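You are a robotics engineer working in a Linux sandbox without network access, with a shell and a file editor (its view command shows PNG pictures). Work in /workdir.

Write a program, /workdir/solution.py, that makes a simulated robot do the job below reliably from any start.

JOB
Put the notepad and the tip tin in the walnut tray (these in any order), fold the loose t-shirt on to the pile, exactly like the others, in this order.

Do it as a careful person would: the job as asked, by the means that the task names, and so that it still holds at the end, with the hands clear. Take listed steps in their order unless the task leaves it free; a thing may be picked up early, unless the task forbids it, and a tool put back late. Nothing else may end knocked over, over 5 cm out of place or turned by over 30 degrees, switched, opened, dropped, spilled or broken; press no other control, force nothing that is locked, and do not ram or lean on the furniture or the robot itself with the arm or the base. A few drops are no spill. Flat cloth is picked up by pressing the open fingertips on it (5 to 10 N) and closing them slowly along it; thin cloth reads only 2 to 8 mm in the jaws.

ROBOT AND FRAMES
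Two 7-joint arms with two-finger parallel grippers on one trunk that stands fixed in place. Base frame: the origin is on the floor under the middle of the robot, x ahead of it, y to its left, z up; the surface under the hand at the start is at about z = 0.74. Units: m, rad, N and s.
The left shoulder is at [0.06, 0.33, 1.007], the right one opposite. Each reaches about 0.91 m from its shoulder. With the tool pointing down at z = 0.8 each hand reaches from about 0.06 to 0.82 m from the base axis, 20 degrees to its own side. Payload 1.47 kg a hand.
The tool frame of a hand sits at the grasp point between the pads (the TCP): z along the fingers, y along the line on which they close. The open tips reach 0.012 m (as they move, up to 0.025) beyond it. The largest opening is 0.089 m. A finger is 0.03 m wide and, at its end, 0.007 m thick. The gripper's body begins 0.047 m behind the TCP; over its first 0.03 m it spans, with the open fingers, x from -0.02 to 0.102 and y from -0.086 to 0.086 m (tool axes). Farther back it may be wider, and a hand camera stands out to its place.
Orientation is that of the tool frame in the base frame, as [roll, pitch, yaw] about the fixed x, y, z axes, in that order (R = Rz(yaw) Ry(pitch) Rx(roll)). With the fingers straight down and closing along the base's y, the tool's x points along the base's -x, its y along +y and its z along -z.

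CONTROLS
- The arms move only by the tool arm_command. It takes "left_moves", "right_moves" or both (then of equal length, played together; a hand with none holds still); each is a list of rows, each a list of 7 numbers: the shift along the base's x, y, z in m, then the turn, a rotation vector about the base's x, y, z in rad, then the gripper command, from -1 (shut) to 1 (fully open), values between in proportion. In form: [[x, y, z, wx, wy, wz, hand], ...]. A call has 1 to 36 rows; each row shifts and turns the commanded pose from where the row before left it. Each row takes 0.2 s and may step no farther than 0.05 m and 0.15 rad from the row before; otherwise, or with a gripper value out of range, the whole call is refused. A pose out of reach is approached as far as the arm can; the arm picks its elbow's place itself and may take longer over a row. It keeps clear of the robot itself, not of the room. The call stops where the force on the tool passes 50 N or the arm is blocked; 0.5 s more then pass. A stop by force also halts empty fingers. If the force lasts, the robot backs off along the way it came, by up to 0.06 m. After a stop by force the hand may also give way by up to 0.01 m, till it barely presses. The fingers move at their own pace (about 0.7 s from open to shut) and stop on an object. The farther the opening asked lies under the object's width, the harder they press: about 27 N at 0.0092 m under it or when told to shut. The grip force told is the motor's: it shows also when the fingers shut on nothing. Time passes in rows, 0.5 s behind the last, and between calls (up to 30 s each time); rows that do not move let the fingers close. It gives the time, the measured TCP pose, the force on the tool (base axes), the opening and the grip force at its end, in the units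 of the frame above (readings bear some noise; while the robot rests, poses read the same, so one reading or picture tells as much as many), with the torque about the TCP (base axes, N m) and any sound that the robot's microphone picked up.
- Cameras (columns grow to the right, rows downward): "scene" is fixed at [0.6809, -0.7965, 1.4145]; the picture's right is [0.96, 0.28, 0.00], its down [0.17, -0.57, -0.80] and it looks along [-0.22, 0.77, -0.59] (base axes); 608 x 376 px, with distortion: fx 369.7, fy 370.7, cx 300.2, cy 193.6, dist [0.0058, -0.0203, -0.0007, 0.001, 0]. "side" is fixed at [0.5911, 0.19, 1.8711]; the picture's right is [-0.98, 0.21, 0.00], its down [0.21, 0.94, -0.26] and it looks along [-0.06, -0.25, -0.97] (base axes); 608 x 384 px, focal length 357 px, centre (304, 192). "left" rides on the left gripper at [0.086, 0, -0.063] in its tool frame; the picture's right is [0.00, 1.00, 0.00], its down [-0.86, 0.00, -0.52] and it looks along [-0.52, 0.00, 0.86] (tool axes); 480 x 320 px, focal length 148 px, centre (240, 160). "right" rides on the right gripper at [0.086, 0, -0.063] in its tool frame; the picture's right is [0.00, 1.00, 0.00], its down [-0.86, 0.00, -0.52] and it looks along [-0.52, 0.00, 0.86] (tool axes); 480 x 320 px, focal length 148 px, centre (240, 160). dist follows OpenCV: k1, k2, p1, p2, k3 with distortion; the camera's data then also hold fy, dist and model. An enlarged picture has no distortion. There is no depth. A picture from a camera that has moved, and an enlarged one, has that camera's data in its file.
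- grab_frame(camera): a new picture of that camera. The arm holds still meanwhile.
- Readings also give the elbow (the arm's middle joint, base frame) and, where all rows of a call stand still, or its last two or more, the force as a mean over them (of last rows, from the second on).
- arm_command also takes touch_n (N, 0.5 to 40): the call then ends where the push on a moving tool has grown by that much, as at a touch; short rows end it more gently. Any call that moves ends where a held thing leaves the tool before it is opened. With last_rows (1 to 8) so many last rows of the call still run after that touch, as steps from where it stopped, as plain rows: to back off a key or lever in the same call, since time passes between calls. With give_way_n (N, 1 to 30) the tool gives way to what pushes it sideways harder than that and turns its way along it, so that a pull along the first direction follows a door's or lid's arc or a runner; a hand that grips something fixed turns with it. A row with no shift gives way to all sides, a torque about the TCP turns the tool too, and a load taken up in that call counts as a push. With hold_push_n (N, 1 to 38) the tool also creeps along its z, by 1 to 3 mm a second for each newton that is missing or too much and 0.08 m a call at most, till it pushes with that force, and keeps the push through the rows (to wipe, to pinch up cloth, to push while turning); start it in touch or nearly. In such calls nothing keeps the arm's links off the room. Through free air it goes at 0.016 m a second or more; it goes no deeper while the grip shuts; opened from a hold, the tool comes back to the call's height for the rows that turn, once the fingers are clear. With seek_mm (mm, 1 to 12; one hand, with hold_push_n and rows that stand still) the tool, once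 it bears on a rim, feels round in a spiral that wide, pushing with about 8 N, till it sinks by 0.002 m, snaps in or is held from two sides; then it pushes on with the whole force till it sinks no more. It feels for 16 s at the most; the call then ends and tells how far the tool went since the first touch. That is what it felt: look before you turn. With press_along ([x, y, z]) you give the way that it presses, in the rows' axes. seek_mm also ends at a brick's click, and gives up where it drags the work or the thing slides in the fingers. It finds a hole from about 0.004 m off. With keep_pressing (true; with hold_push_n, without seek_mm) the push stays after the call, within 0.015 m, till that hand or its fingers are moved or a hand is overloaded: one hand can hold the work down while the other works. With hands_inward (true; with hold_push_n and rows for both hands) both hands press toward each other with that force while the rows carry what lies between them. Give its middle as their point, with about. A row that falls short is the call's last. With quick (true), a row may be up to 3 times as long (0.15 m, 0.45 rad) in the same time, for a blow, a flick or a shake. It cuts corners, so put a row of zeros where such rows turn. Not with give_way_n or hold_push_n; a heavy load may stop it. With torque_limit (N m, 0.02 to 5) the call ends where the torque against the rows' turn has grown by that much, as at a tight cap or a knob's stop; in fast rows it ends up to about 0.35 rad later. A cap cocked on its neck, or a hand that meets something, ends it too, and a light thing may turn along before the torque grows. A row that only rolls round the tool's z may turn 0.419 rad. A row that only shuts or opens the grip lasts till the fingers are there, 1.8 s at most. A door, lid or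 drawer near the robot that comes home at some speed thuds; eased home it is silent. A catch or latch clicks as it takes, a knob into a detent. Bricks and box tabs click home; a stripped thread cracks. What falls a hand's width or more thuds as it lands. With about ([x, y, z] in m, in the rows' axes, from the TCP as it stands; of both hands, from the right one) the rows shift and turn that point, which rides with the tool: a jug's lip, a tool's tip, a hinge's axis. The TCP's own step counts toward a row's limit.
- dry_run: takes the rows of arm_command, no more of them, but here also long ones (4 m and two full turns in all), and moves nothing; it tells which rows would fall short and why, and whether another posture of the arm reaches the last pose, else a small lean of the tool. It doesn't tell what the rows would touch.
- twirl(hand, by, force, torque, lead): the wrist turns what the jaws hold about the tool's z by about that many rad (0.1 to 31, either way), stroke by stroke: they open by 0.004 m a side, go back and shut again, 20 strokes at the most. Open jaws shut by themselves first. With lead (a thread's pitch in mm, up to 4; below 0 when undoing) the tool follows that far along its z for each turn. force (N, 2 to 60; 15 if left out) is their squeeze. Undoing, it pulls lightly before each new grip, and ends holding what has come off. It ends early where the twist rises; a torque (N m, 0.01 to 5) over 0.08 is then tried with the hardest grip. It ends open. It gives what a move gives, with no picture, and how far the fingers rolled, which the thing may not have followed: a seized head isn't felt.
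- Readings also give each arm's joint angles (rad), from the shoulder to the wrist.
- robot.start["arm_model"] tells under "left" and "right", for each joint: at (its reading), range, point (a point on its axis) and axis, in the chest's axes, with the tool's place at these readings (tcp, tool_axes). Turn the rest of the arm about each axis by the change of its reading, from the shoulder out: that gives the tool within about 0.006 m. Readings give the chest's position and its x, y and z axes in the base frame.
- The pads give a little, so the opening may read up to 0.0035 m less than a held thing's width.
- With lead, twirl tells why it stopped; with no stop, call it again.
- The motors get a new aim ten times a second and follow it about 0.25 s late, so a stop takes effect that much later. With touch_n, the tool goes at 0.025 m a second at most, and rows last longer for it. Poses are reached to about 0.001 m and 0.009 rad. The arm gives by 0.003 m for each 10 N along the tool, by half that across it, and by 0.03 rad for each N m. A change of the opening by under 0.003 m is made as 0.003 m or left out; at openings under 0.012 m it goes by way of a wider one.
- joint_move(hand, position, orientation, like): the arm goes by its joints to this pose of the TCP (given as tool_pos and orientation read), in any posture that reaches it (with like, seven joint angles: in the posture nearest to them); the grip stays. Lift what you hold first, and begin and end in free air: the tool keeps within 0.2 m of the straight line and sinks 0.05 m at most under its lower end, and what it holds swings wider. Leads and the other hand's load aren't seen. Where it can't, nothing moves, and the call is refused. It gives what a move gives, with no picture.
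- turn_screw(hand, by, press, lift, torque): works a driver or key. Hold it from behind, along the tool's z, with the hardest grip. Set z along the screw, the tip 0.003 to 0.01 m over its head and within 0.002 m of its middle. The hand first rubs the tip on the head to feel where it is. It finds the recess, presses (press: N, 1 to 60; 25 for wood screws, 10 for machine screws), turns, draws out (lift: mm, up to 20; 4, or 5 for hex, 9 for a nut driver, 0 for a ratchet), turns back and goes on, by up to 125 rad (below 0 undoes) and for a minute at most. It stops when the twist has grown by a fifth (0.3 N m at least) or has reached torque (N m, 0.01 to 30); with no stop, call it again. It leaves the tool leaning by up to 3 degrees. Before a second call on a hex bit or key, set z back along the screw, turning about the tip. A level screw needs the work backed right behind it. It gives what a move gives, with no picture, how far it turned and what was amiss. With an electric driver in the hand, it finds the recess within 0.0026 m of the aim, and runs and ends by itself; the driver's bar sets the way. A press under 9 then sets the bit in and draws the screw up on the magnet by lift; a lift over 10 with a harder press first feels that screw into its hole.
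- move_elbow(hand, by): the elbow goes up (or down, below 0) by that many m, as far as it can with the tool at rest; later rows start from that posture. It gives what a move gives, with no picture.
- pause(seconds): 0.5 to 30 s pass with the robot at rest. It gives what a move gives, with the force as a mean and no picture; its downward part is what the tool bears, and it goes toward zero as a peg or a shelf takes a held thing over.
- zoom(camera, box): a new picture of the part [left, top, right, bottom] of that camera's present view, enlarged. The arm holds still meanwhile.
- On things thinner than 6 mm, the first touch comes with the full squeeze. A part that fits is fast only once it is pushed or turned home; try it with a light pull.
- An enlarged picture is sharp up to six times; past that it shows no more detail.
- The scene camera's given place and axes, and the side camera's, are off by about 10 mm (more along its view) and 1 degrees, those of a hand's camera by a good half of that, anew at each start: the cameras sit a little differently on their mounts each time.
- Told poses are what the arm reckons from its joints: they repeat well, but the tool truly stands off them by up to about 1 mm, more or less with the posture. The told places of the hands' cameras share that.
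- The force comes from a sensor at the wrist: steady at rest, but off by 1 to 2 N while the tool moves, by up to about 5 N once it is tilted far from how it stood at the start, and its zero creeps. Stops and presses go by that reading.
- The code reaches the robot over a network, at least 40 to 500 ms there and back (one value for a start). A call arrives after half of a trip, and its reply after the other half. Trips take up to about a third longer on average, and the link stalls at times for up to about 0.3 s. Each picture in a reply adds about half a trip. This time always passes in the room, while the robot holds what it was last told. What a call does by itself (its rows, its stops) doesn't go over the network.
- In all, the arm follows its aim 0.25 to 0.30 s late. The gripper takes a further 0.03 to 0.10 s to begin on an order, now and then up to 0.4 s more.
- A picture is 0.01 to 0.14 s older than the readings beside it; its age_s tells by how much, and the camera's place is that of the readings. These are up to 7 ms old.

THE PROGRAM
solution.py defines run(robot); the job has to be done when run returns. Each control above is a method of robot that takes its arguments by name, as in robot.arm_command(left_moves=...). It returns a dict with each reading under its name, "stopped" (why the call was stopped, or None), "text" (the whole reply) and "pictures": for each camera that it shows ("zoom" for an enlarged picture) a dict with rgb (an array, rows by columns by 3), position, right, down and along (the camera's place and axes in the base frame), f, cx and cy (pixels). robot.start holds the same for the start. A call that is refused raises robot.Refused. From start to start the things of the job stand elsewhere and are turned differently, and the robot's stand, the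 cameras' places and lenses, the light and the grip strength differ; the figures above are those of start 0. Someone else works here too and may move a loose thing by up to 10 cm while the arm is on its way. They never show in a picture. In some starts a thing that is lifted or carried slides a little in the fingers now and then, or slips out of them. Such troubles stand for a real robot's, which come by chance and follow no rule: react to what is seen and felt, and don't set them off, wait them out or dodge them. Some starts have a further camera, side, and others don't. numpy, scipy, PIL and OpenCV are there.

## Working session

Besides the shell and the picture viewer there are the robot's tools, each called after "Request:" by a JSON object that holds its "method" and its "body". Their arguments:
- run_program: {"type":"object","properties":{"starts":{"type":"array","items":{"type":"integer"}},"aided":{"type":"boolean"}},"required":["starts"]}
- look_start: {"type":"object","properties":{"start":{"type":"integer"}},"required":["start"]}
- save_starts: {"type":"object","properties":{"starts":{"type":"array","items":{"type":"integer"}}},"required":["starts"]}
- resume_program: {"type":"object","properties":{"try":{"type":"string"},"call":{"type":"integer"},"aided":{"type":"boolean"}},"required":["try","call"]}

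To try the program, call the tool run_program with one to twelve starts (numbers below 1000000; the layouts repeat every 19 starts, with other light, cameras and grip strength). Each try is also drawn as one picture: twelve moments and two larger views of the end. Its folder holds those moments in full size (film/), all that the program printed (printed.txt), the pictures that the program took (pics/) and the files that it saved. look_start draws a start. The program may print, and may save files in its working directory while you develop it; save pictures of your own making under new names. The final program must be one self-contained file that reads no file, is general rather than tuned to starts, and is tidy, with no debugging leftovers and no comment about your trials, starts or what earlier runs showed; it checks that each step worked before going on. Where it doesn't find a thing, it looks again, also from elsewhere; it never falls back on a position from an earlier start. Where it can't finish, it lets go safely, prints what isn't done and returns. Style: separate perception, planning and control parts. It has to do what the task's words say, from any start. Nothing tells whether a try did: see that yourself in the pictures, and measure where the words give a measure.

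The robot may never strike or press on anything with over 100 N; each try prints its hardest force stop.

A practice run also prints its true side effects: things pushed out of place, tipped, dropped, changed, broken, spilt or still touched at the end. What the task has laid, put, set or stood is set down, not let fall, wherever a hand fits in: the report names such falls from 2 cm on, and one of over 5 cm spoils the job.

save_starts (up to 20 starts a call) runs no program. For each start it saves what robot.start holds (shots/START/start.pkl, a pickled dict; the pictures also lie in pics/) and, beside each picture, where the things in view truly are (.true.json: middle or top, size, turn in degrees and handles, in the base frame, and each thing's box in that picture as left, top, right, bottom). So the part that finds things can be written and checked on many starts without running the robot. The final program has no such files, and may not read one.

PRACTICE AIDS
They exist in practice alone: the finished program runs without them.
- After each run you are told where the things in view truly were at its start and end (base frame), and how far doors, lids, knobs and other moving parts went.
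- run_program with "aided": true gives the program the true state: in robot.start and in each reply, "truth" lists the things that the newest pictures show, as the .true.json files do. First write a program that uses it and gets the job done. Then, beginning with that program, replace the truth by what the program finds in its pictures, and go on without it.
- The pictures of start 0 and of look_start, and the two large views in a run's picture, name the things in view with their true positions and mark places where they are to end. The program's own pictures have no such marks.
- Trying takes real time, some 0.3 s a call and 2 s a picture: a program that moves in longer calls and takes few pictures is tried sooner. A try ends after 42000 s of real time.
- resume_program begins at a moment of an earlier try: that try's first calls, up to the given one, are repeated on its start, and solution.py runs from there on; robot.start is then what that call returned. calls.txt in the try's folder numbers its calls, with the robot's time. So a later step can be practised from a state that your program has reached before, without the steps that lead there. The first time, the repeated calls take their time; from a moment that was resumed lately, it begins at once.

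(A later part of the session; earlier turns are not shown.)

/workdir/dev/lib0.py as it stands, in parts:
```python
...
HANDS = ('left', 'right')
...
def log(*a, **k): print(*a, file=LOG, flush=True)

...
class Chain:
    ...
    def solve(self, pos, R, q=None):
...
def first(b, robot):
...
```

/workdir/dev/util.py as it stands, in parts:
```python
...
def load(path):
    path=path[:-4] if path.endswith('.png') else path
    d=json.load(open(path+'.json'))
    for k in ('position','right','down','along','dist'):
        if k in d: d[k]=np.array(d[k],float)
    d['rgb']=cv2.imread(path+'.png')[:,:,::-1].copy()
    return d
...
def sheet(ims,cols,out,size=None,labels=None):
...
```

View /workdir/tmp/a.png

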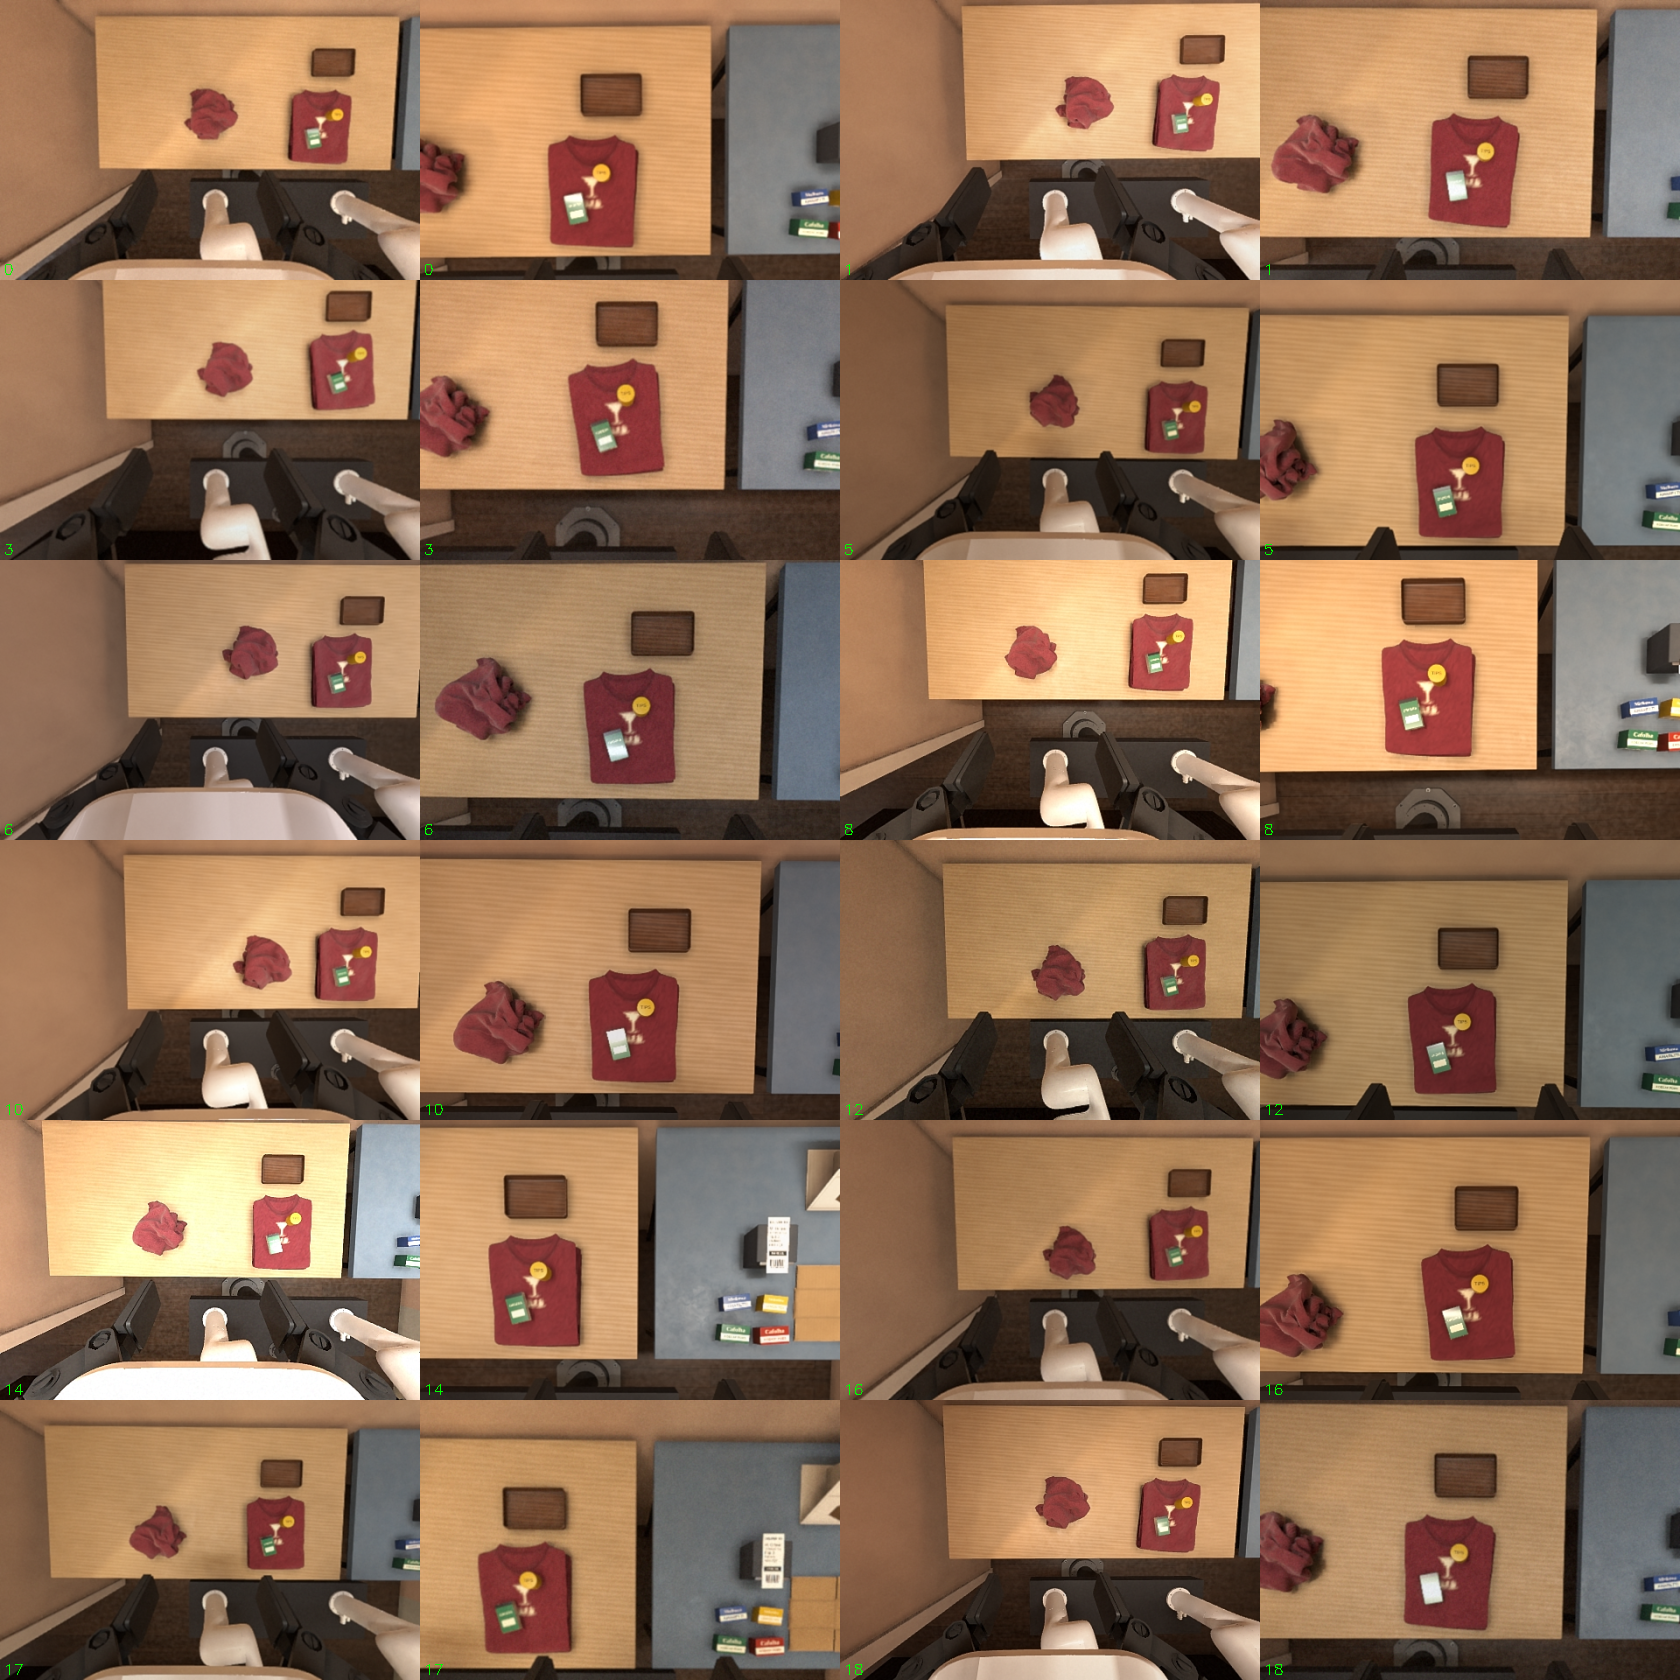

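```bash
cd /workdir; cat > tmp/v1.py <<'E'
import pickle, sys, json
sys.path.insert(0,'dev')
from util import *
fs=sorted(glob.glob('runs/006_*/t2.png'))+sorted(glob.glob('runs/005_*/t2.png'))[:4]+sorted(glob.glob('runs/006_*/t1.png'))[:4]+['runs/010_start7/t3.png','runs/011_start7/v1.png','runs/011_start7/v2.png','runs/007_start7/t3.png']
ims=[cv2.imread(f)[100:550,130:750] for f in fs]
sheet(ims,4,'tmp/a.png',size=(440,320),labels=[f[5:] for f in fs])
E
python3 tmp/v1.py; python3 - <<'E'
import json,glob
for s in range(19):
    t=json.load(open(glob.glob(f'/workdir/shots/{s}/pics/*scene.true.json')[0]))
    t=t if isinstance(t,list) else t.get('things',t)
    print(s,[(x['name'][:4],x.get('top',x.get('centre'))[:2],x.get('yaw')) for x in t])
E
```

```text
0 [('note', [0.392, -0.128], -78.0), ('waln', [0.76, -0.24], -90.0), ('tip ', [0.499, -0.213], -92.0), ('staf', [0.502, 0.355], None), ('fold', [0.45, -0.175], -91.0), ('fold', [0.456, -0.185], -94.0)]
1 [('note', [0.454, -0.257], -81.0), ('waln', [0.81, -0.39], -90.0), ('tip ', [0.556, -0.347], -95.0), ('staf', [0.551, 0.187], None), ('fold', [0.509, -0.306], -94.0), ('fold', [0.514, -0.32], -97.0)]
2 [('note', [0.508, -0.243], -79.0), ('waln', [0.86, -0.34], -90.0), ('tip ', [0.614, -0.328], -93.0), ('staf', [0.54, 0.253], None), ('fold', [0.565, -0.29], -92.0), ('fold', [0.571, -0.301], -94.0)]
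3 [('note', [0.548, -0.219], -71.0), ('waln', [0.91, -0.29], -90.0), ('tip ', [0.665, -0.288], -85.0), ('staf', [0.605, 0.286], None), ('deca', [0.47, -0.93], -95.0)]
4 [('note', [0.443, -0.253], -73.0), ('waln', [0.81, -0.29], -90.0), ('tip ', [0.556, -0.327], -87.0), ('staf', [0.512, 0.356], None), ('fold', [0.505, -0.294], -86.0), ('fold', [0.51, -0.298], -89.0)]
5 [('note', [0.337, -0.218], -77.0), ('waln', [0.71, -0.29], -90.0), ('tip ', [0.447, -0.299], -91.0), ('staf', [0.451, 0.334], None), ('fold', [0.397, -0.263], -89.0), ('fold', [0.403, -0.271], -92.0)]
6 [('note', [0.454, -0.247], -74.0), ('waln', [0.81, -0.39], -90.0), ('tip ', [0.567, -0.323], -88.0), ('staf', [0.59, 0.159], None), ('fold', [0.515, -0.289], -87.0), ('fold', [0.52, -0.294], -89.0)]
7 [('note', [0.454, -0.162], -74.0), ('waln', [0.81, -0.29], -90.0), ('tip ', [0.566, -0.238], -88.0), ('staf', [0.454, 0.269], None), ('fold', [0.515, -0.204], -87.0), ('fold', [0.52, -0.209], -89.0)]
8 [('note', [0.553, -0.123], -78.0), ('waln', [0.91, -0.19], -90.0), ('tip ', [0.661, -0.206], -92.0), ('staf', [0.601, 0.444], None), ('deca', [0.47, -0.83], -95.0)]
9 [('note', [0.387, -0.168], -75.0), ('waln', [0.76, -0.24], -90.0), ('tip ', [0.498, -0.246], -89.0), ('staf', [0.471, 0.375], None), ('fold', [0.448, -0.211], -88.0), ('fold', [0.453, -0.217], -90.0)]
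10 [('note', [0.397, -0.263], -77.0), ('waln', [0.76, -0.39], -90.0), ('tip ', [0.506, -0.344], -91.0), ('staf', [0.455, 0.106], None), ('fold', [0.457, -0.308], -89.0), ('fold', [0.463, -0.316], -92.0), ('waln', [0.76, -0.39], -90.0)]
11 [('note', [0.396, -0.236], -71.0), ('waln', [0.76, -0.34], -90.0), ('tip ', [0.513, -0.306], -85.0), ('staf', [0.5, 0.273], None), ('fold', [0.46, -0.275], -84.0), ('fold', [0.464, -0.276], -86.0)]
12 [('note', [0.352, -0.198], -74.0), ('waln', [0.71, -0.29], -90.0), ('tip ', [0.464, -0.275], -88.0), ('staf', [0.399, 0.314], None), ('fold', [0.413, -0.241], -87.0), ('fold', [0.418, -0.246], -90.0), ('waln', [0.71, -0.29], -90.0)]
13 [('note', [0.347, -0.257], -73.0), ('waln', [0.71, -0.29], -90.0), ('tip ', [0.461, -0.332], -87.0), ('staf', [0.472, 0.293], None), ('fold', [0.409, -0.299], -86.0), ('fold', [0.414, -0.303], -89.0)]
14 [('note', [0.449, 0.057], -76.0), ('waln', [0.81, 0.01], -90.0), ('tip ', [0.56, -0.023], -90.0), ('staf', [0.511, 0.594], None), ('fold', [0.509, 0.013], -89.0), ('fold', [0.516, 0.006], -91.0)]
15 [('note', [0.356, -0.15], -79.0), ('waln', [0.71, -0.29], -90.0), ('tip ', [0.463, -0.235], -93.0), ('staf', [0.473, 0.314], None), ('fold', [0.414, -0.197], -91.0), ('fold', [0.419, -0.208], -94.0), ('waln', [0.71, -0.29], -90.0)]
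16 [('note', [0.4, -0.245], -73.0), ('waln', [0.76, -0.34], -90.0), ('tip ', [0.514, -0.319], -87.0), ('staf', [0.407, 0.252], None), ('fold', [0.462, -0.286], -86.0), ('fold', [0.467, -0.29], -88.0)]
17 [('note', [0.359, 0.081], -75.0), ('waln', [0.71, 0.01], -90.0), ('tip ', [0.471, 0.003], -89.0), ('staf', [0.401, 0.6], None), ('fold', [0.42, 0.038], -87.0), ('fold', [0.425, 0.032], -90.0)]
18 [('note', [0.447, -0.186], -80.0), ('waln', [0.81, -0.29], -90.0), ('tip ', [0.551, -0.273], -94.0), ('staf', [0.556, 0.291], None), ('fold', [0.504, -0.234], -93.0), ('fold', [0.509, -0.246], -95.0)]
```

View /workdir/tmp/a.png

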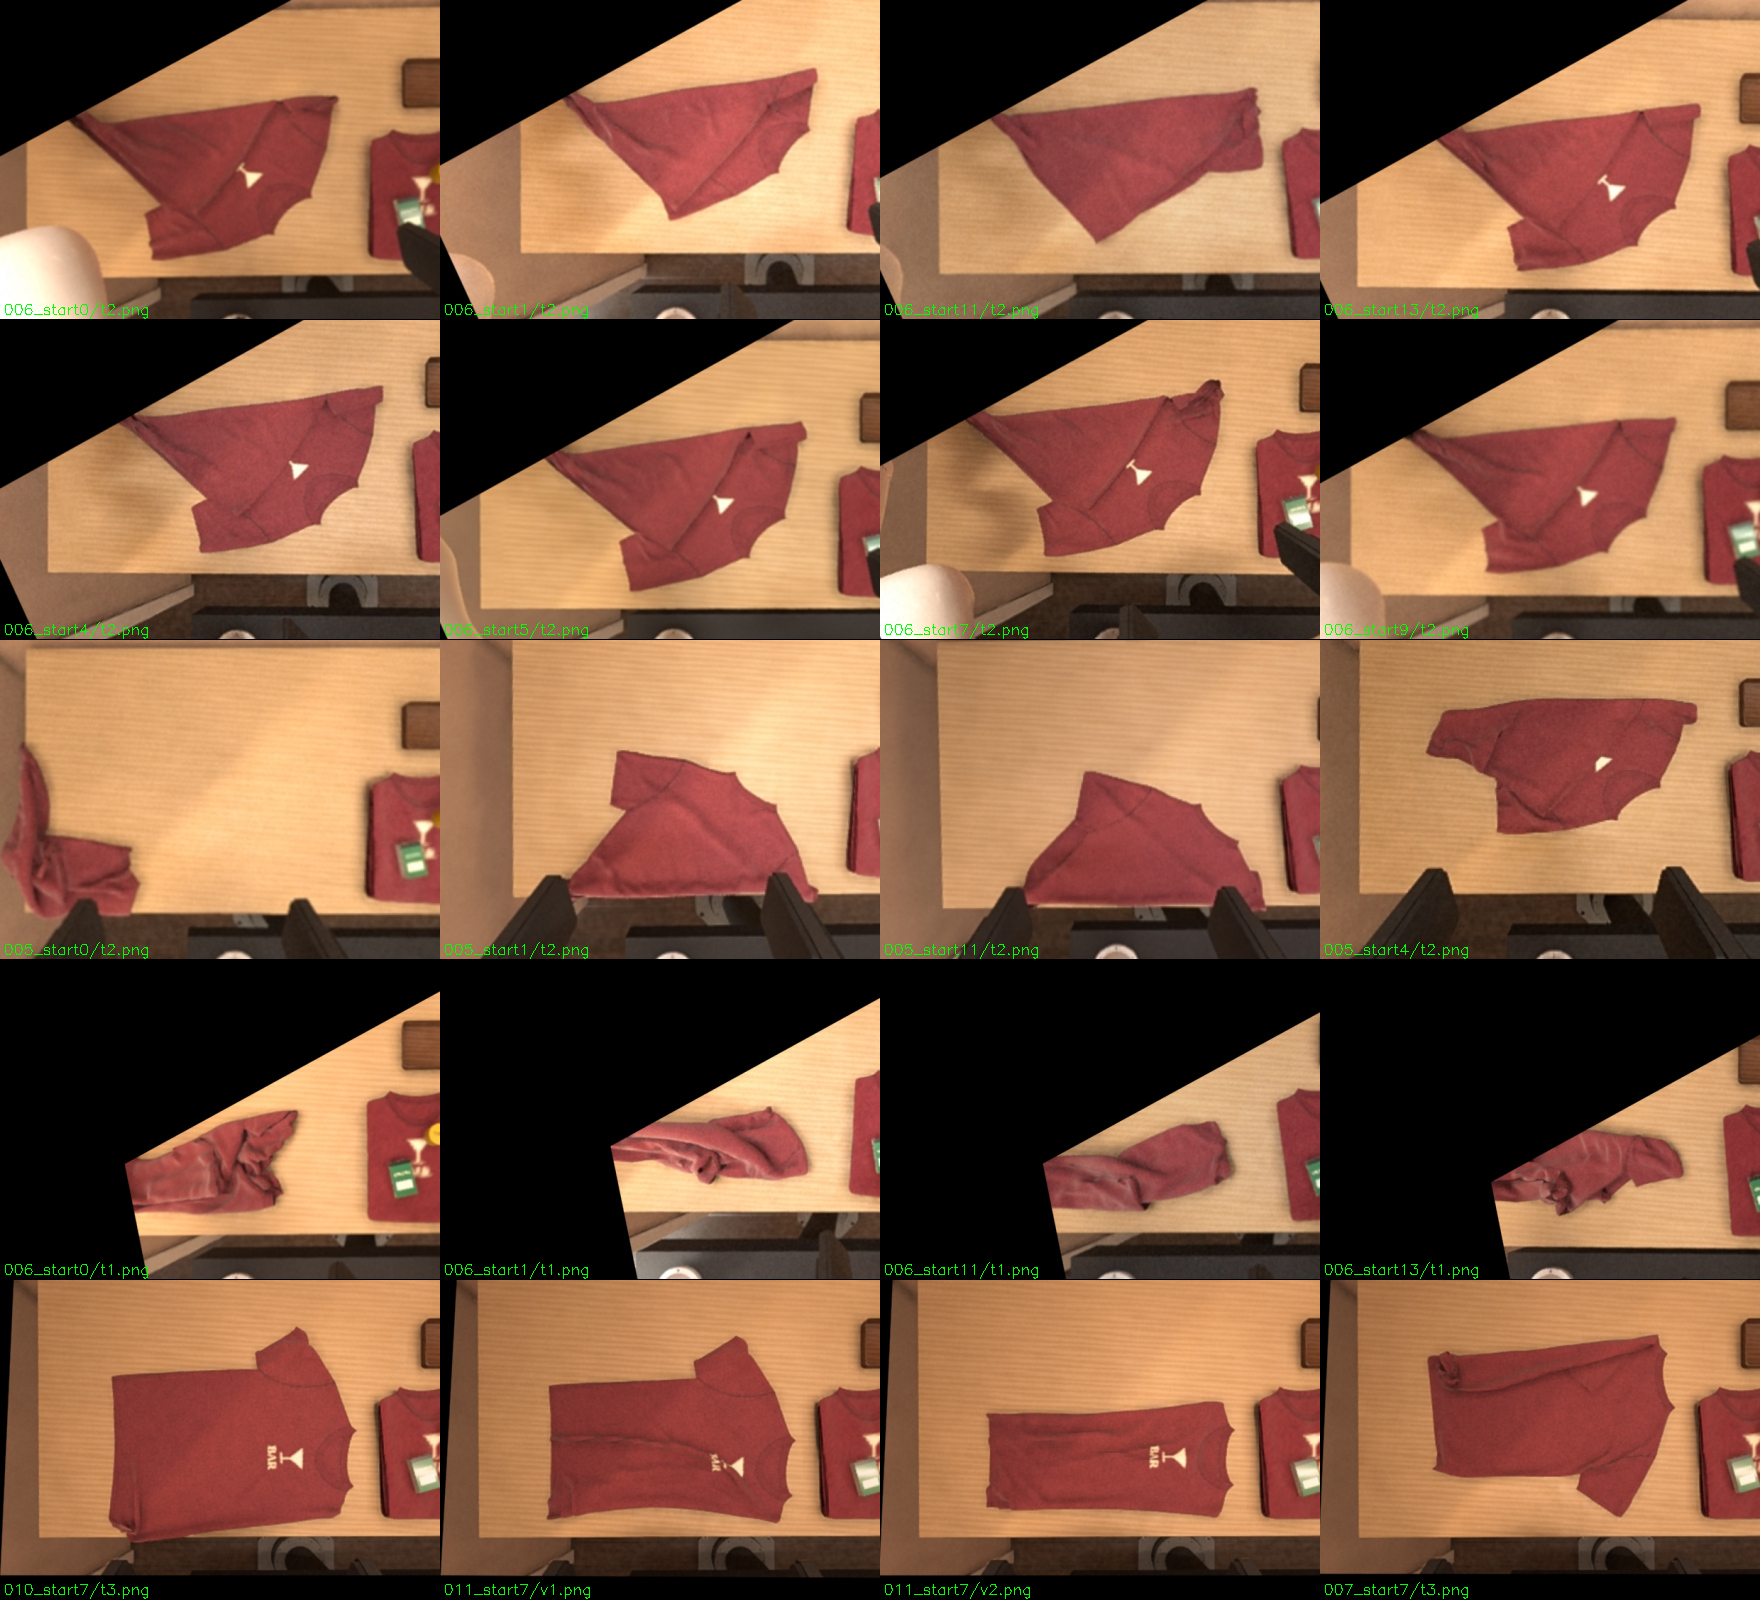

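```bash
cd /workdir; cat > dev/p0_head.py <<'E'
"""Put the notepad and the tip tin in the tray, then fold the t-shirt on to the pile.

The shirt is hung from a hem corner, spread along its diagonal, laid flat and
face up, its two sides are tucked under, and the strip is picked up across its
middle and laid on the pile.  Every stage is checked by camera or by the
fingers' opening; a stage that went wrong sends the shirt back to be spread anew.
"""
from dataclasses import dataclass

import cv2
import numpy as np
from scipy import ndimage, optimize
from scipy.spatial import cKDTree
from scipy.spatial.transform import Rotation

# ----------------------------------------------------------------------------
# The robot and the things of the job (m, rad, N)
# ----------------------------------------------------------------------------

LEFT, RIGHT = HANDS = ('left', 'right')
SHOULDER = {LEFT: np.array([0.06, 0.33, 1.007]), RIGHT: np.array([0.06, -0.33, 1.007])}
ARM_SPAN, WRIST_LENGTH, WRIST_OFFSET = 0.649, 0.247, 0.076
FULL_OPENING = 0.089
TABLE_Z = 0.74
UP = np.array([0.0, 0.0, 1.0])

TRAY_SIZE, TRAY_HEIGHT, TRAY_FLOOR = (0.13, 0.2), 0.022, 0.004
PILE_SIZE = (0.372, 0.286)


@dataclass(frozen=True)
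class Item:
    name: str
    length: float
    width: float
    height: float
    place: float  # where it goes in the tray, along the tray's length


TIN = Item('tip tin', 0.05, 0.05, 0.036, -0.05)
NOTEPAD = Item('notepad', 0.09, 0.055, 0.016, 0.04)

# Half the outline of the open shirt as (across, down), from between the collar's peaks.
HALF_PATTERN = np.array([(0, 0.022), (0.04, 0.017), (0.065, 0.008), (0.078, 0), (0.092, 0.016),
                         (0.209, 0.061), (0.366, 0.17), (0.295, 0.285), (0.25, 0.275),
                         (0.25, 0.68), (0, 0.68)])
SHIRT_HALF_WIDTH, SHIRT_LENGTH = HALF_PATTERN[-2]
LOGO_DOWN = 0.188


class Mishap(Exception):
    """A step did not work out."""


# ----------------------------------------------------------------------------
# Geometry
# ----------------------------------------------------------------------------

def norm(v):
    return float(np.linalg.norm(v))


def unit(v):
    return np.asarray(v, float) / max(norm(v), 1e-9)


def heading(angle):
    return np.array([np.cos(angle), np.sin(angle)])


def bearing(v):
    return float(np.arctan2(v[1], v[0]))


def half_turn(angle):
    """The same line's angle within a quarter turn of zero."""
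    return (angle + np.pi / 2) % np.pi - np.pi / 2


def at(xy, z):
    return np.array([xy[0], xy[1], z], float)


@dataclass
class Box:
    """A rectangle on the table; yaw is the direction of its first size."""
    centre: np.ndarray
    size: tuple
    yaw: float

    def point(self, ahead, left=0.0):
        return self.centre + ahead * heading(self.yaw) + left * heading(self.yaw + np.pi / 2)

    def beyond(self, points):
        """How far points lie outside the rectangle (below zero inside)."""
        d = np.asarray(points) - self.centre
        return np.maximum(abs(d @ heading(self.yaw)) - self.size[0] / 2,
                          abs(d @ heading(self.yaw + np.pi / 2)) - self.size[1] / 2)

    @staticmethod
    def around(points):
        """The smallest rectangle round the points, with its first size nearest to x."""
        centre, size, degrees = cv2.minAreaRect(np.asarray(points, np.float32) * 1000)
        yaw, size = half_turn(np.radians(degrees)), np.array(size) / 1000
        if abs(yaw) > np.pi / 4:
            yaw, size = half_turn(yaw + np.pi / 2), size[::-1]
        return Box(np.array(centre) / 1000, tuple(size), yaw)


E
cat > dev/p1_see.py <<'E'
# ----------------------------------------------------------------------------
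# Perception: pictures, top views and colours
# ----------------------------------------------------------------------------

CELL = 0.002
GRID_X, GRID_Y = np.arange(1.2, 0.05, -CELL), np.arange(1.3, -0.7, -CELL)
GRID = np.stack(np.meshgrid(GRID_X, GRID_Y, indexing='ij'), -1)


def cell_of(xy):
    xy = np.asarray(xy)
    return (GRID_X[0] - xy[..., 0]) / CELL, (GRID_Y[0] - xy[..., 1]) / CELL


def sample(grid, xy):
    """Values of a top view at places on the table."""
    rows, cols = cell_of(np.atleast_2d(xy))
    return grid[np.clip(np.rint(rows).astype(int), 0, grid.shape[0] - 1),
                np.clip(np.rint(cols).astype(int), 0, grid.shape[1] - 1)]


def disc(radius):
    cells = 2 * int(round(radius / CELL)) + 1
    return cv2.getStructuringElement(cv2.MORPH_ELLIPSE, (cells, cells))


def opened(mask, radius):
    return cv2.morphologyEx(mask.astype(np.uint8), cv2.MORPH_OPEN, disc(radius)) > 0


def closed(mask, radius):
    return cv2.morphologyEx(mask.astype(np.uint8), cv2.MORPH_CLOSE, disc(radius)) > 0


def filled(mask):
    outlines, _ = cv2.findContours(mask.astype(np.uint8), cv2.RETR_EXTERNAL, cv2.CHAIN_APPROX_SIMPLE)
    return cv2.drawContours(np.zeros(mask.shape, np.uint8), outlines, -1, 1, cv2.FILLED) > 0


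def depth_in(mask):
    return cv2.distanceTransform(mask.astype(np.uint8), cv2.DIST_L2, 5) * CELL


def area(mask):
    return np.count_nonzero(mask) * CELL ** 2


def blobs(mask, least):
    """The connected parts of a top view's mask of at least that area, largest first."""
    _, labels, stats, _ = cv2.connectedComponentsWithStats(mask.astype(np.uint8))
    sizes = stats[1:, cv2.CC_STAT_AREA] * CELL ** 2
    return [labels == k + 1 for k in np.argsort(-sizes)[:8] if sizes[k] >= least]


class View:
    """A hand camera's picture; mount corrects the camera's told place and axes."""

    def __init__(self, hand, picture, mount):
        self.hand, self.picture = hand, picture
        self.position, self.matrix = self.camera(mount)
        self.rgb = cv2.GaussianBlur(np.asarray(picture['rgb'], np.float32), (0, 0), 0.7)
        r, g, b = np.moveaxis(self.rgb + 6, -1, 0)
        self.light = g
        self.warmth, self.yellow = (r - g) / (r + g), (g - b) / (g + b)
        self.redness, self.blue = self.warmth - self.yellow, b / r

    def camera(self, mount):
        p = self.picture
        axes = np.array([p['right'], p['down'], p['along']], float).T
        lens = np.array([[p['f'], 0, p['cx'] - 0.5], [0, p['f'], p['cy'] - 0.5], [0, 0, 1]])
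        turned = axes @ Rotation.from_rotvec(mount[3:]).as_matrix()
        return np.asarray(p['position']) + axes @ mount[:3], lens @ turned.T

    def pixel(self, point, mount=None):
        position, matrix = (self.position, self.matrix) if mount is None else self.camera(mount)
        q = matrix @ (point - position)
        return q[:2] / q[2]

    def top(self, layer, z):
        """A layer of the picture as seen from above, for what lies at height z."""
        corner = np.array([GRID_X[0], GRID_Y[0], z]) - self.position
        warp = self.matrix @ np.column_stack([(0, -CELL, 0), (-CELL, 0, 0), corner])
        top = cv2.warpPerspective(np.asarray(layer, np.float32), warp, (len(GRID_Y), len(GRID_X)),
                                  flags=cv2.INTER_LINEAR | cv2.WARP_INVERSE_MAP)
        depth = np.add.outer(warp[2, 1] * np.arange(len(GRID_X)), warp[2, 0] * np.arange(len(GRID_Y)))
        top[depth + warp[2, 2] < 0.01] = 0
        return top

    def footprint(self, mask, low, high):
        """The ground plan of an upright thing between two heights, from its silhouette."""
        return (self.top(mask, low) > 0.5) & (self.top(mask, high) > 0.5)

    def cloth(self):
        """Where the picture shows shirt cloth, as a share from 0 to 1."""
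        return np.clip((self.redness - 0.13) / 0.1 + 0.5, 0, 1)


def calibrate(sightings, guesses):
    """Fit both cameras' mounts to (view, landmark, pixel) sightings of fixed landmarks.

    Returns the mounts, the landmarks' places and each sighting's miss in pixels.
    """
    names = list(guesses)
    spread = np.tile([0.006] * 3 + [0.01] * 3, 2)

    def unpack(values):
        return dict(zip(HANDS, values[:12].reshape(2, 6))), dict(zip(names, values[12:].reshape(-1, 3)))

    def misses(values):
        mounts, marks = unpack(values)
        return np.array([view.pixel(marks[name], mounts[view.hand]) - pixel for view, name, pixel in sightings])

    def residuals(values):
        return np.r_[misses(values).ravel() / 0.4, values[:12] / spread]

    start = np.r_[np.zeros(12), np.ravel([guesses[name] for name in names])]
    values = optimize.least_squares(residuals, start, loss='soft_l1', f_scale=2, x_scale=0.01).x
    return (*unpack(values), np.linalg.norm(misses(values), axis=1))


E
cat > tmp/c1.py <<'E'
import pickle, sys, json, time
exec(open('dev/p0_head.py').read()+open('dev/p1_see.py').read())
def tin_pixel(v, near):
    m=((v.yellow>0.33)&(v.warmth<0.3)&(v.light>60)).astype(np.uint8)
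    n,lab,st,c=cv2.connectedComponentsWithStats(m)
    p=v.pixel(near); 
    k=1+np.argmin(np.linalg.norm(c[1:]-p,axis=1)+1000*(st[1:,4]<20))
    mm=filled(lab==k)
    r,cc=np.nonzero(mm); return np.array([cc.mean(),r.mean()])
def tray_pixel(v, near):
    L=v.top(v.light,0.751); 
    d=np.linalg.norm(GRID-near[:2],axis=-1)
    seen=v.top(np.ones(v.light.shape),0.751)>0.99
    if not seen[Box(near[:2],(0.17,0.24),0).beyond(GRID)<0].all(): return None
    ref=np.percentile(L[(d<0.18)&seen],70)
    m=(L<0.55*ref)&(v.top(v.redness,0.751)<0.2)&(Box(near[:2],(0.19,0.26),0).beyond(GRID)<0)
    m=filled(blobs(opened(m,0.004),0.005)[0])
    return v.pixel(at(GRID[m].mean(0),0.751))
np.set_printoptions(precision=1,suppress=True,linewidth=200)
for s in (0,1,3,5,6,8,10,12,14,16,17,18):
    S=pickle.load(open(f'runs/013_start{s}/shots.pkl','rb'))
    T={t['name']:t for x in S for t in x[3]}
    tin=np.array(T['tip tin']['centre']); tray=np.array(T['walnut tray']['top'])+[0,0,0.007]
    si=[]
    for h,tag,p,tr,pos,R in S:
        if tag=='heap': continue
        v=View(h,p,np.zeros(6))
        if 15<v.pixel(tin)[0]<465: si.append((v,'tin',tin_pixel(v,tin)))
        if len(sys.argv)>1:
            q=tray_pixel(v,tray)
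            if q is not None: si.append((v,'tray',q))
    t=time.time()
    mo,ma,miss=calibrate(si,{'tin':tin+0.005,'tray':tray+0.005} if len(sys.argv)>1 else {'tin':tin+0.005})
    print(s,'%.2fs'%(time.time()-t),'tin',(ma['tin']-tin)*1000,'tray',(ma.get('tray',tray)-tray)*1000,'L',mo['left']*1000,'R',mo['right']*1000,'miss',np.median(miss).round(2),miss.max().round(2))
E
python3 tmp/c1.py; python3 tmp/c1.py t
```

```text
0 0.03s tin [ 1.5 -0.8  6.4] tray [0. 0. 0.] L [ 1.2 -3.9 -3.2 -2.5 -0.8 -5.3] R [-2.6 -1.4 -4.3  5.9  1.2  5.5] miss 0.26 1.1
1 0.03s tin [ 3.3 -1.4  0.5] tray [0. 0. 0.] L [ 6.2 -1.  15.  10.7 -2.  20.6] R [ 1.1 -3.6 -0.8 -6.  -5.2  7.1] miss 0.51 1.91
3 0.03s tin [ 1.3 -1.4  4.4] tray [0. 0. 0.] L [ -0.6  -2.3   9.4 -12.8   4.2  -7.5] R [ 3.4  0.1  1.2  1.2 -3.5 -2.9] miss 0.35 0.81
5 0.03s tin [ 0.3 -0.6  6.6] tray [0. 0. 0.] L [ -0.7  -5.4  -7.3  -6.2   3.5 -11. ] R [-0.9  3.3  0.4 -6.  -8.6  8.2] miss 0.3 0.66
6 0.03s tin [ 0.8 -1.4  3.6] tray [0. 0. 0.] L [  1.1   7.4 -10.4  -5.2   2.1  -5.9] R [  0.6   1.9   6.6  -5.5 -20.7  -1.2] miss 0.42 1.03
8 0.03s tin [ 2.7 -1.8 -0.4] tray [0. 0. 0.] L [ 5.  -3.1 -0.4 -2.2 -4.2 -3. ] R [ 1.7  4.   3.  -0.9 -3.2 14.1] miss 0.57 6.08
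10 0.03s tin [ 3.8 -1.8  2.9] tray [0. 0. 0.] L [-7.9 -3.  -0.7 -2.1 13.7  0.5] R [  1.6  -3.8   3.8  -7.7 -15.6  19.4] miss 0.33 1.28
12 0.03s tin [ 0.7 -0.1  6.2] tray [0. 0. 0.] L [-1.9 -0.8  5.3 -1.8  2.   0.2] R [  6.9   3.4 -14.   -3.3 -19.   10.6] miss 0.3 0.73
14 0.03s tin [ 5.2 -2.2 -5.7] tray [0. 0. 0.] L [-7.4  7.3  3.3 -2.1 15.1 -5.1] R [  3.   -0.4   4.6   2.8 -10.6  -3.8] miss 0.54 3.41
16 0.03s tin [0.4 0.5 5.3] tray [0. 0. 0.] L [-2.8 -7.8 -7.4 -0.7 12.9  2.9] R [-5.6  0.1  2.3 -4.6 -7.2  2.4] miss 0.18 0.74
17 0.03s tin [ 3.9 -2.   3.4] tray [0. 0. 0.] L [  0.9  -7.4  -4.7  -0.6   3.1 -12.4] R [ 0.3 -1.8  1.8  0.4  2.3 -3.1] miss 0.41 1.53
18 0.02s tin [ 4.4 -4.   0.1] tray [0. 0. 0.] L [ -0.8  -9.1 -10.2  -7.7  10.4   7.1] R [  8.6  -2.4  -5.4 -11.6  -3.3   4.4] miss 0.68 2.0
0 0.06s tin [ 1.7 -0.7  6.3] tray [-0.5 -0.4  3.8] L [ 1.4 -3.  -4.6 -1.1 -2.1 -4.9] R [-2.9 -1.6 -0.3  9.   1.1  7.4] miss 0.34 1.41
1 0.07s tin [ 4.1 -1.2  0.8] tray [-0.4 -3.3 -2.6] L [ 3.3 -0.7 10.3  7.7  5.4 15.6] R [ 0.1 -3.6 -0.5 -3.4 -3.6  9.6] miss 0.52 3.23
3 0.05s tin [ 1.9 -1.4  4.3] tray [ 0.5 -0.1  0. ] L [ -0.9  -2.3   7.9 -12.8   3.1  -6.6] R [ 3.1  0.   4.3  4.7 -2.6 -3.6] miss 0.46 1.0
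5 0.05s tin [ 0.3 -0.6  6.6] tray [ 0.6 -0.9  2.1] L [ -0.   -4.4  -9.7  -5.9   1.4 -10.7] R [-1.3  3.9  0.4 -4.8 -7.9  9.3] miss 0.22 0.67
6 0.05s tin [ 1.1 -1.1  3.7] tray [-0.2 -0.4  1.4] L [-0.2  7.5 -9.  -3.9  4.  -4.8] R [ -0.5   2.5   8.5  -1.9 -16.9  -7. ] miss 0.5 1.01
8 0.05s tin [ 2.7 -1.5 -0. ] tray [ 1.9 -0.2 -0.5] L [ 5.5 -2.6 -2.  -2.2 -5.9 -3.4] R [ 2.   2.  19.1  8.7 -3.1  6.2] miss 0.32 6.18
10 0.06s tin [ 4.  -1.7  2.8] tray [ 1.3 -2.1  2.1] L [-8.8 -2.4  0.5  0.4 14.6  3.5] R [-0.1 -2.9  3.5 -5.3 -5.3 -0.7] miss 0.4 1.84
12 0.06s tin [ 1.  -0.1  6.1] tray [ 0.3 -1.   3.5] L [-2.7 -0.2  5.9  0.3  3.   1.8] R [  5.7   4.8 -12.7   1.7 -12.9   0.7] miss 0.27 1.18
14 0.06s tin [ 5.8 -1.7 -5.5] tray [ 1.3 -1.5  0.7] L [-7.   8.1 -1.8 -4.1 11.  -6.5] R [  3.6   0.6   2.6   5.6 -11.6  -5.7] miss 0.59 3.98
16 0.05s tin [0.5 0.7 5.2] tray [ 1.5 -0.5  0.7] L [-2.5 -6.2 -8.9  1.7 11.1  3.9] R [-5.7 -0.8  8.6 -2.  -7.5  1.7] miss 0.27 0.94
17 0.06s tin [ 4.  -1.5  3.7] tray [ 4.3 -1.7 -0.1] L [  0.7  -7.   -5.3  -0.8   2.9 -13.7] R [ 0.2 -0.2 -0.2  3.7  2.1 -3.2] miss 0.39 1.34
18 0.05s tin [ 5.3 -3.6 -0.4] tray [ 2.2 -3.1  0.9] L [ -1.3  -9.1 -12.6 -10.2   9.5   5.7] R [ 7.2 -1.8 -0.3 -4.5  0.7 -0.3] miss 0.46 2.42
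```

```bash
cd /workdir; cat > tmp/c2.py <<'E'
import pickle, sys, json, time
exec(open('dev/p0_head.py').read()+open('dev/p1_see.py').read())
sys.path.insert(0,'dev'); from util import sheet
ims=[]
for s in (0,8,14,18,12):
    S=pickle.load(open(f'runs/013_start{s}/shots.pkl','rb'))
    T={t['name']:t for x in S for t in x[3]}
    tin=np.array(T['tip tin']['centre'])
    for h,tag,p,tr,pos,R in S[4:12]:
        v=View(h,p,np.zeros(6)); c=np.rint(v.pixel(tin)).astype(int); r=32
        sl=np.s_[c[1]-r:c[1]+r,c[0]-r:c[0]+r]
        im=cv2.resize(p['rgb'][sl][:,:,::-1],None,fx=3,fy=3,interpolation=cv2.INTER_NEAREST)
        for m,col in (((v.yellow>0.33)&(v.warmth<0.3)&(v.light>60),(255,0,0)),((v.yellow>0.27)&(v.redness<0.0),(0,255,0))):
            cs,_=cv2.findContours(cv2.resize(m[sl].astype(np.uint8),None,fx=3,fy=3,interpolation=cv2.INTER_NEAREST),cv2.RETR_EXTERNAL,cv2.CHAIN_APPROX_NONE)
            cv2.drawContours(im,cs,-1,col,1)
        ims.append(im)
sheet(ims,8,'tmp/a.png')
E
python3 tmp/c2.py
```

```text
(no output)
```

View /workdir/tmp/a.png

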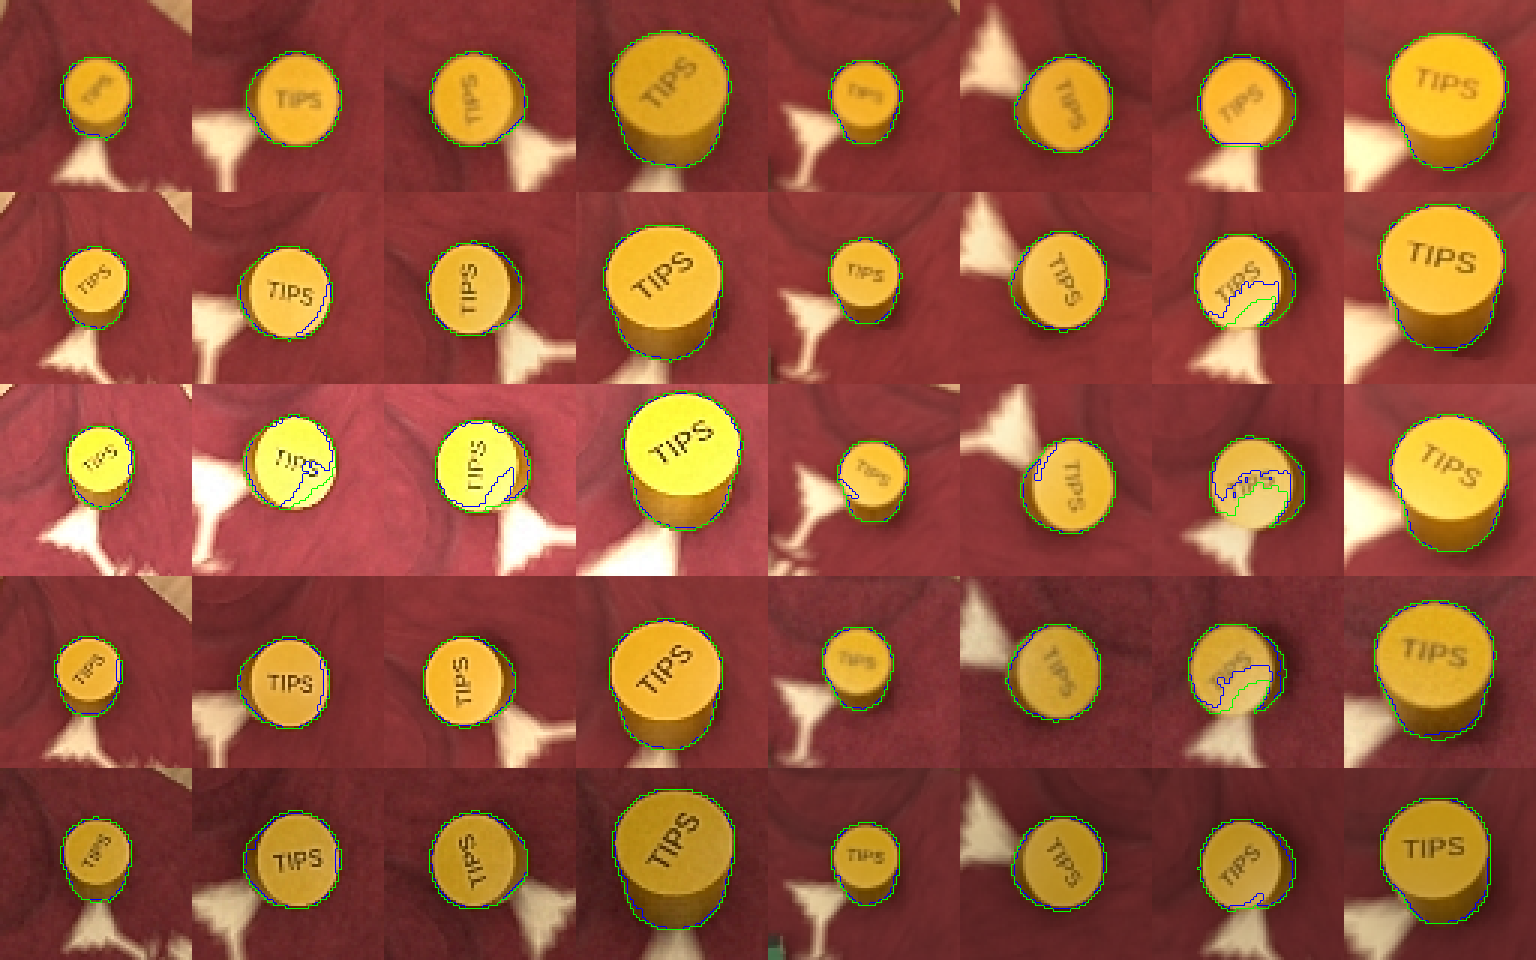

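```bash
cd /workdir; cat > tmp/c3.py <<'E'
import pickle, sys, json, time
exec(open('dev/p0_head.py').read()+open('dev/p1_see.py').read())
def hull(mask):
    pts=cv2.convexHull(cv2.findNonZero(mask.astype(np.uint8)))
    return cv2.fillConvexPoly(np.zeros(mask.shape,np.uint8),pts,1)>0
def tin_pixel(v, near):
    m=((v.yellow>0.27)&(v.redness<0.02)&(v.light>30)).astype(np.uint8)
    m=cv2.morphologyEx(m,cv2.MORPH_OPEN,np.ones((2,2)),anchor=(0,0)) if 0 else m
    n,lab,st,c=cv2.connectedComponentsWithStats(m)
    p=v.pixel(near); 
    k=1+np.argmin(np.linalg.norm(c[1:]-p,axis=1)+1000*(st[1:,4]<20))
    mm=hull(lab==k)
    r,cc=np.nonzero(mm); return np.array([cc.mean(),r.mean()])
def tray_pixel(v, near):
    L=v.top(v.light,0.751); 
    d=np.linalg.norm(GRID-near[:2],axis=-1)
    seen=v.top(np.ones(v.light.shape),0.751)>0.99
    if not seen[Box(near[:2],(0.17,0.24),0).beyond(GRID)<0].all(): return None
    ref=np.percentile(L[(d<0.18)&seen],70)
    m=(L<0.55*ref)&(v.top(v.redness,0.751)<0.2)&(Box(near[:2],(0.19,0.26),0).beyond(GRID)<0)
    m=filled(blobs(opened(m,0.004),0.005)[0])
    return v.pixel(at(GRID[m].mean(0),0.751))
def features(views, region, z):
    tops=[v.top(np.log(v.light+20),z) for v in views]
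    seen=[cv2.erode(v.top(np.ones(v.light.shape),z),disc(0.002)) for v in views]
    ref=tops[0]
    cs=cv2.goodFeaturesToTrack(cv2.GaussianBlur(ref,(0,0),1.5),40,0.02,10,mask=region.astype(np.uint8),blockSize=7)[:,0].astype(int)
    si=[];g={}; P,Sr=8,22
    for k,(c,r) in enumerate(cs):
        patch=ref[r-P:r+P+1,c-P:c+P+1]; found=[]
        for v,t,sn in zip(views,tops,seen):
            if sn[r-Sr:r+Sr+1,c-Sr:c+Sr+1].min()<0.99: continue
            sc=cv2.matchTemplate(t[r-Sr:r+Sr+1,c-Sr:c+Sr+1],patch,cv2.TM_CCOEFF_NORMED)
            i,j=np.unravel_index(sc.argmax(),sc.shape)
            if sc[i,j]<0.85 or min(i,j)==0 or max(i,j)==len(sc)-1: continue
            f=lambda a,b,c:(a-c)/(2*(a-2*b+c))
            d=np.array([i+f(*sc[i-1:i+2,j]),j+f(*sc[i,j-1:j+2])])-(Sr-P)
            found.append((v,k,v.pixel(at(GRID[r,c]-d*CELL,z))))
        if len(found)>=5: si+=found; g[k]=at(GRID[r,c],z)
    return si,g
np.set_printoptions(precision=1,suppress=True,linewidth=200)
def back(v,px,z):
    d=np.linalg.solve(v.matrix,[*px,1]); return (v.position+d*(z-v.position[2])/d[2])[:2]
for s in (0,1,3,5,6,8,10,12,14,16,17,18):
    S=pickle.load(open(f'runs/013_start{s}/shots.pkl','rb'))
    T={t['name']:t for x in S for t in x[3]}
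    tin=np.array(T['tip tin']['centre']); tray=np.array(T['walnut tray']['top'])+[0,0,0.007]
    V=[View(x[0],x[2],np.zeros(6)) for x in S]
    si=[]
    for v in V[:-1]:
        if 15<v.pixel(tin)[0]<465: si.append((v,'tin',tin_pixel(v,tin)))
        q=tray_pixel(v,tray)
        if q is not None: si.append((v,'tray',q))
    A=calibrate(si,{'tin':tin+0.005,'tray':tray+0.005})
    t=time.time()
    c=tin[:2]+[0.05,0.03]
    si,g=features([V[2]]+V[:2]+V[3:-1],Box(c,(0.7,0.45),0).beyond(GRID)<0,0.775)
    B=calibrate(si,g); t=time.time()-t
    out=[]
    for mo in ({h:np.zeros(6) for h in HANDS},A[0],B[0]):
        vr=View('right',S[2][2],mo['right']); vl=View('left',S[1][2],mo['left'])
        e=[back(v,tray_pixel(v,tray),0.751)-tray[:2] for v in (vr,vl)]
        L=vl.top(vl.light,0.74); x0=tray[0]-0.53; ee=[]
        for y in (0.1,0.7):
            col=int(cell_of([0,y])[1]); pr=np.median(L[:,col-20:col+20],axis=1); gr=-np.gradient(ndimage.gaussian_filter1d(pr,1.5))*(abs(GRID_X-x0)<0.04)
            w=np.clip(gr-gr.max()/2,0,None); ee.append((w@GRID_X)/w.sum()-x0)
        out.append(np.r_[e[0],e[1],ee]*1000)
    print(s,'%.1fs'%t,len(g),len(si),np.median(B[2]).round(2),*out,(A[1]['tin']-tin)*1000)
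E
python3 tmp/c3.py
```

```text
0 7.4s 37 373 0.61 [-8.5  1.1 -3.6 -2.2 -3.1 -3.3] [ 1.6  0.2  3.7 -2.6 -0.2 -3.7] [ 2.5  0.9  2.5 -3.1 -0.5 -3.2] [ 1.8 -0.5  5.9]
1 5.8s 32 311 0.47 [-1.9  0.4  4.5 15.4  1.2 -5.7] [ 1.3 -0.1  3.2 -3.8  0.  -0.8] [ 3.2  0.9  1.6  1.1  0.4 -1.2] [2.2 0.6 3.9]
3 6.4s 34 348 0.6 [ -0.7   0.1  12.5 -15.8  -0.1   3.2] [ 0.9  1.2  0.2 -1.1 -5.1 -5.9] [ 2.9  3.8  0.6 -1.8 -5.7 -6.7] [ 0.5 -0.3  7.1]
5 5.3s 32 327 0.44 [ 9.2 -3.7 -9.3  3.2 22.7 14.9] [ 1.2 -0.4  2.2 -2.1 -0.7 11.4] [ 1.6  1.   1.1 -0.6 -0.9 11.6] [ 0.  -0.2  6.3]
6 8.7s 37 354 0.56 [ 10.6 -16.    0.9  12.    9.    9.9] [ 0.2  0.1  1.1 -0.  -1.9 -2.8] [ 1.3  0.9 -0.2  4.7 -2.  -4.5] [-0.  -0.1  5.6]
8 5.0s 31 323 0.49 [ 9.1  5.8  0.8 -2.  -2.  -2. ] [-0.4  1.9  1.1 -0.9 -1.6 -3.8] [ 1.5  3.3  0.  -0.7 -1.9 -3.3] [0.2 0.3 5.4]
10 6.3s 34 321 0.45 [ 5.8 -6.1 -2.8 10.4 -0.7 -1.3] [ 2.3 -1.1  3.7 -4.2 -0.4  2.2] [ 3.2 -0.7  2.  -1.1 -0.3  1.6] [ 2.8 -0.1  5. ]
12 5.6s 32 325 0.43 [-1.7 -2.5  5.3 -7.9 -2.7 30.7] [ 1.6 -0.3  2.2 -3.  -1.  32.8] [ 2.5 -0.1  2.6 -3.  -1.2 32. ] [1.  0.1 5.2]
14 11.0s 40 380 0.65 [-2.1 -9.4  8.1 -2.1  8.7 13.1] [ 2.   1.2  2.4 -1.8 -2.1 -1.8] [ 2.1  1.9  2.1 -0.9 -0.7 -1.3] [1.4 0.6 2. ]
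16 6.4s 34 307 0.49 [  7.7 -10.5 -12.   23.2  -5.   -8.3] [ 2.1  0.1  3.1  0.  -0.5 -0.1] [ 2.1  0.4 -0.4  2.1 -1.8 -0.7] [0.7 0.9 4.3]
17 5.3s 34 329 0.47 [ 1.7 -2.9 -9.1 -0.  -5.5 18.5] [ 2.1 -0.9  3.9 -2.  -0.5 17.8] [ 4.   0.6  3.9 -3.8 -0.6 19.3] [ 2.  -0.5  6.1]
18 8.4s 37 349 0.47 [ 4.3  5.6 -4.2 19.1  5.   1.1] [ 2.4 -1.5  3.8 -3.3  1.3  1.6] [ 2.3 -0.4  2.  -0.7  0.6  0.1] [ 2.7 -1.4  4.3]
```

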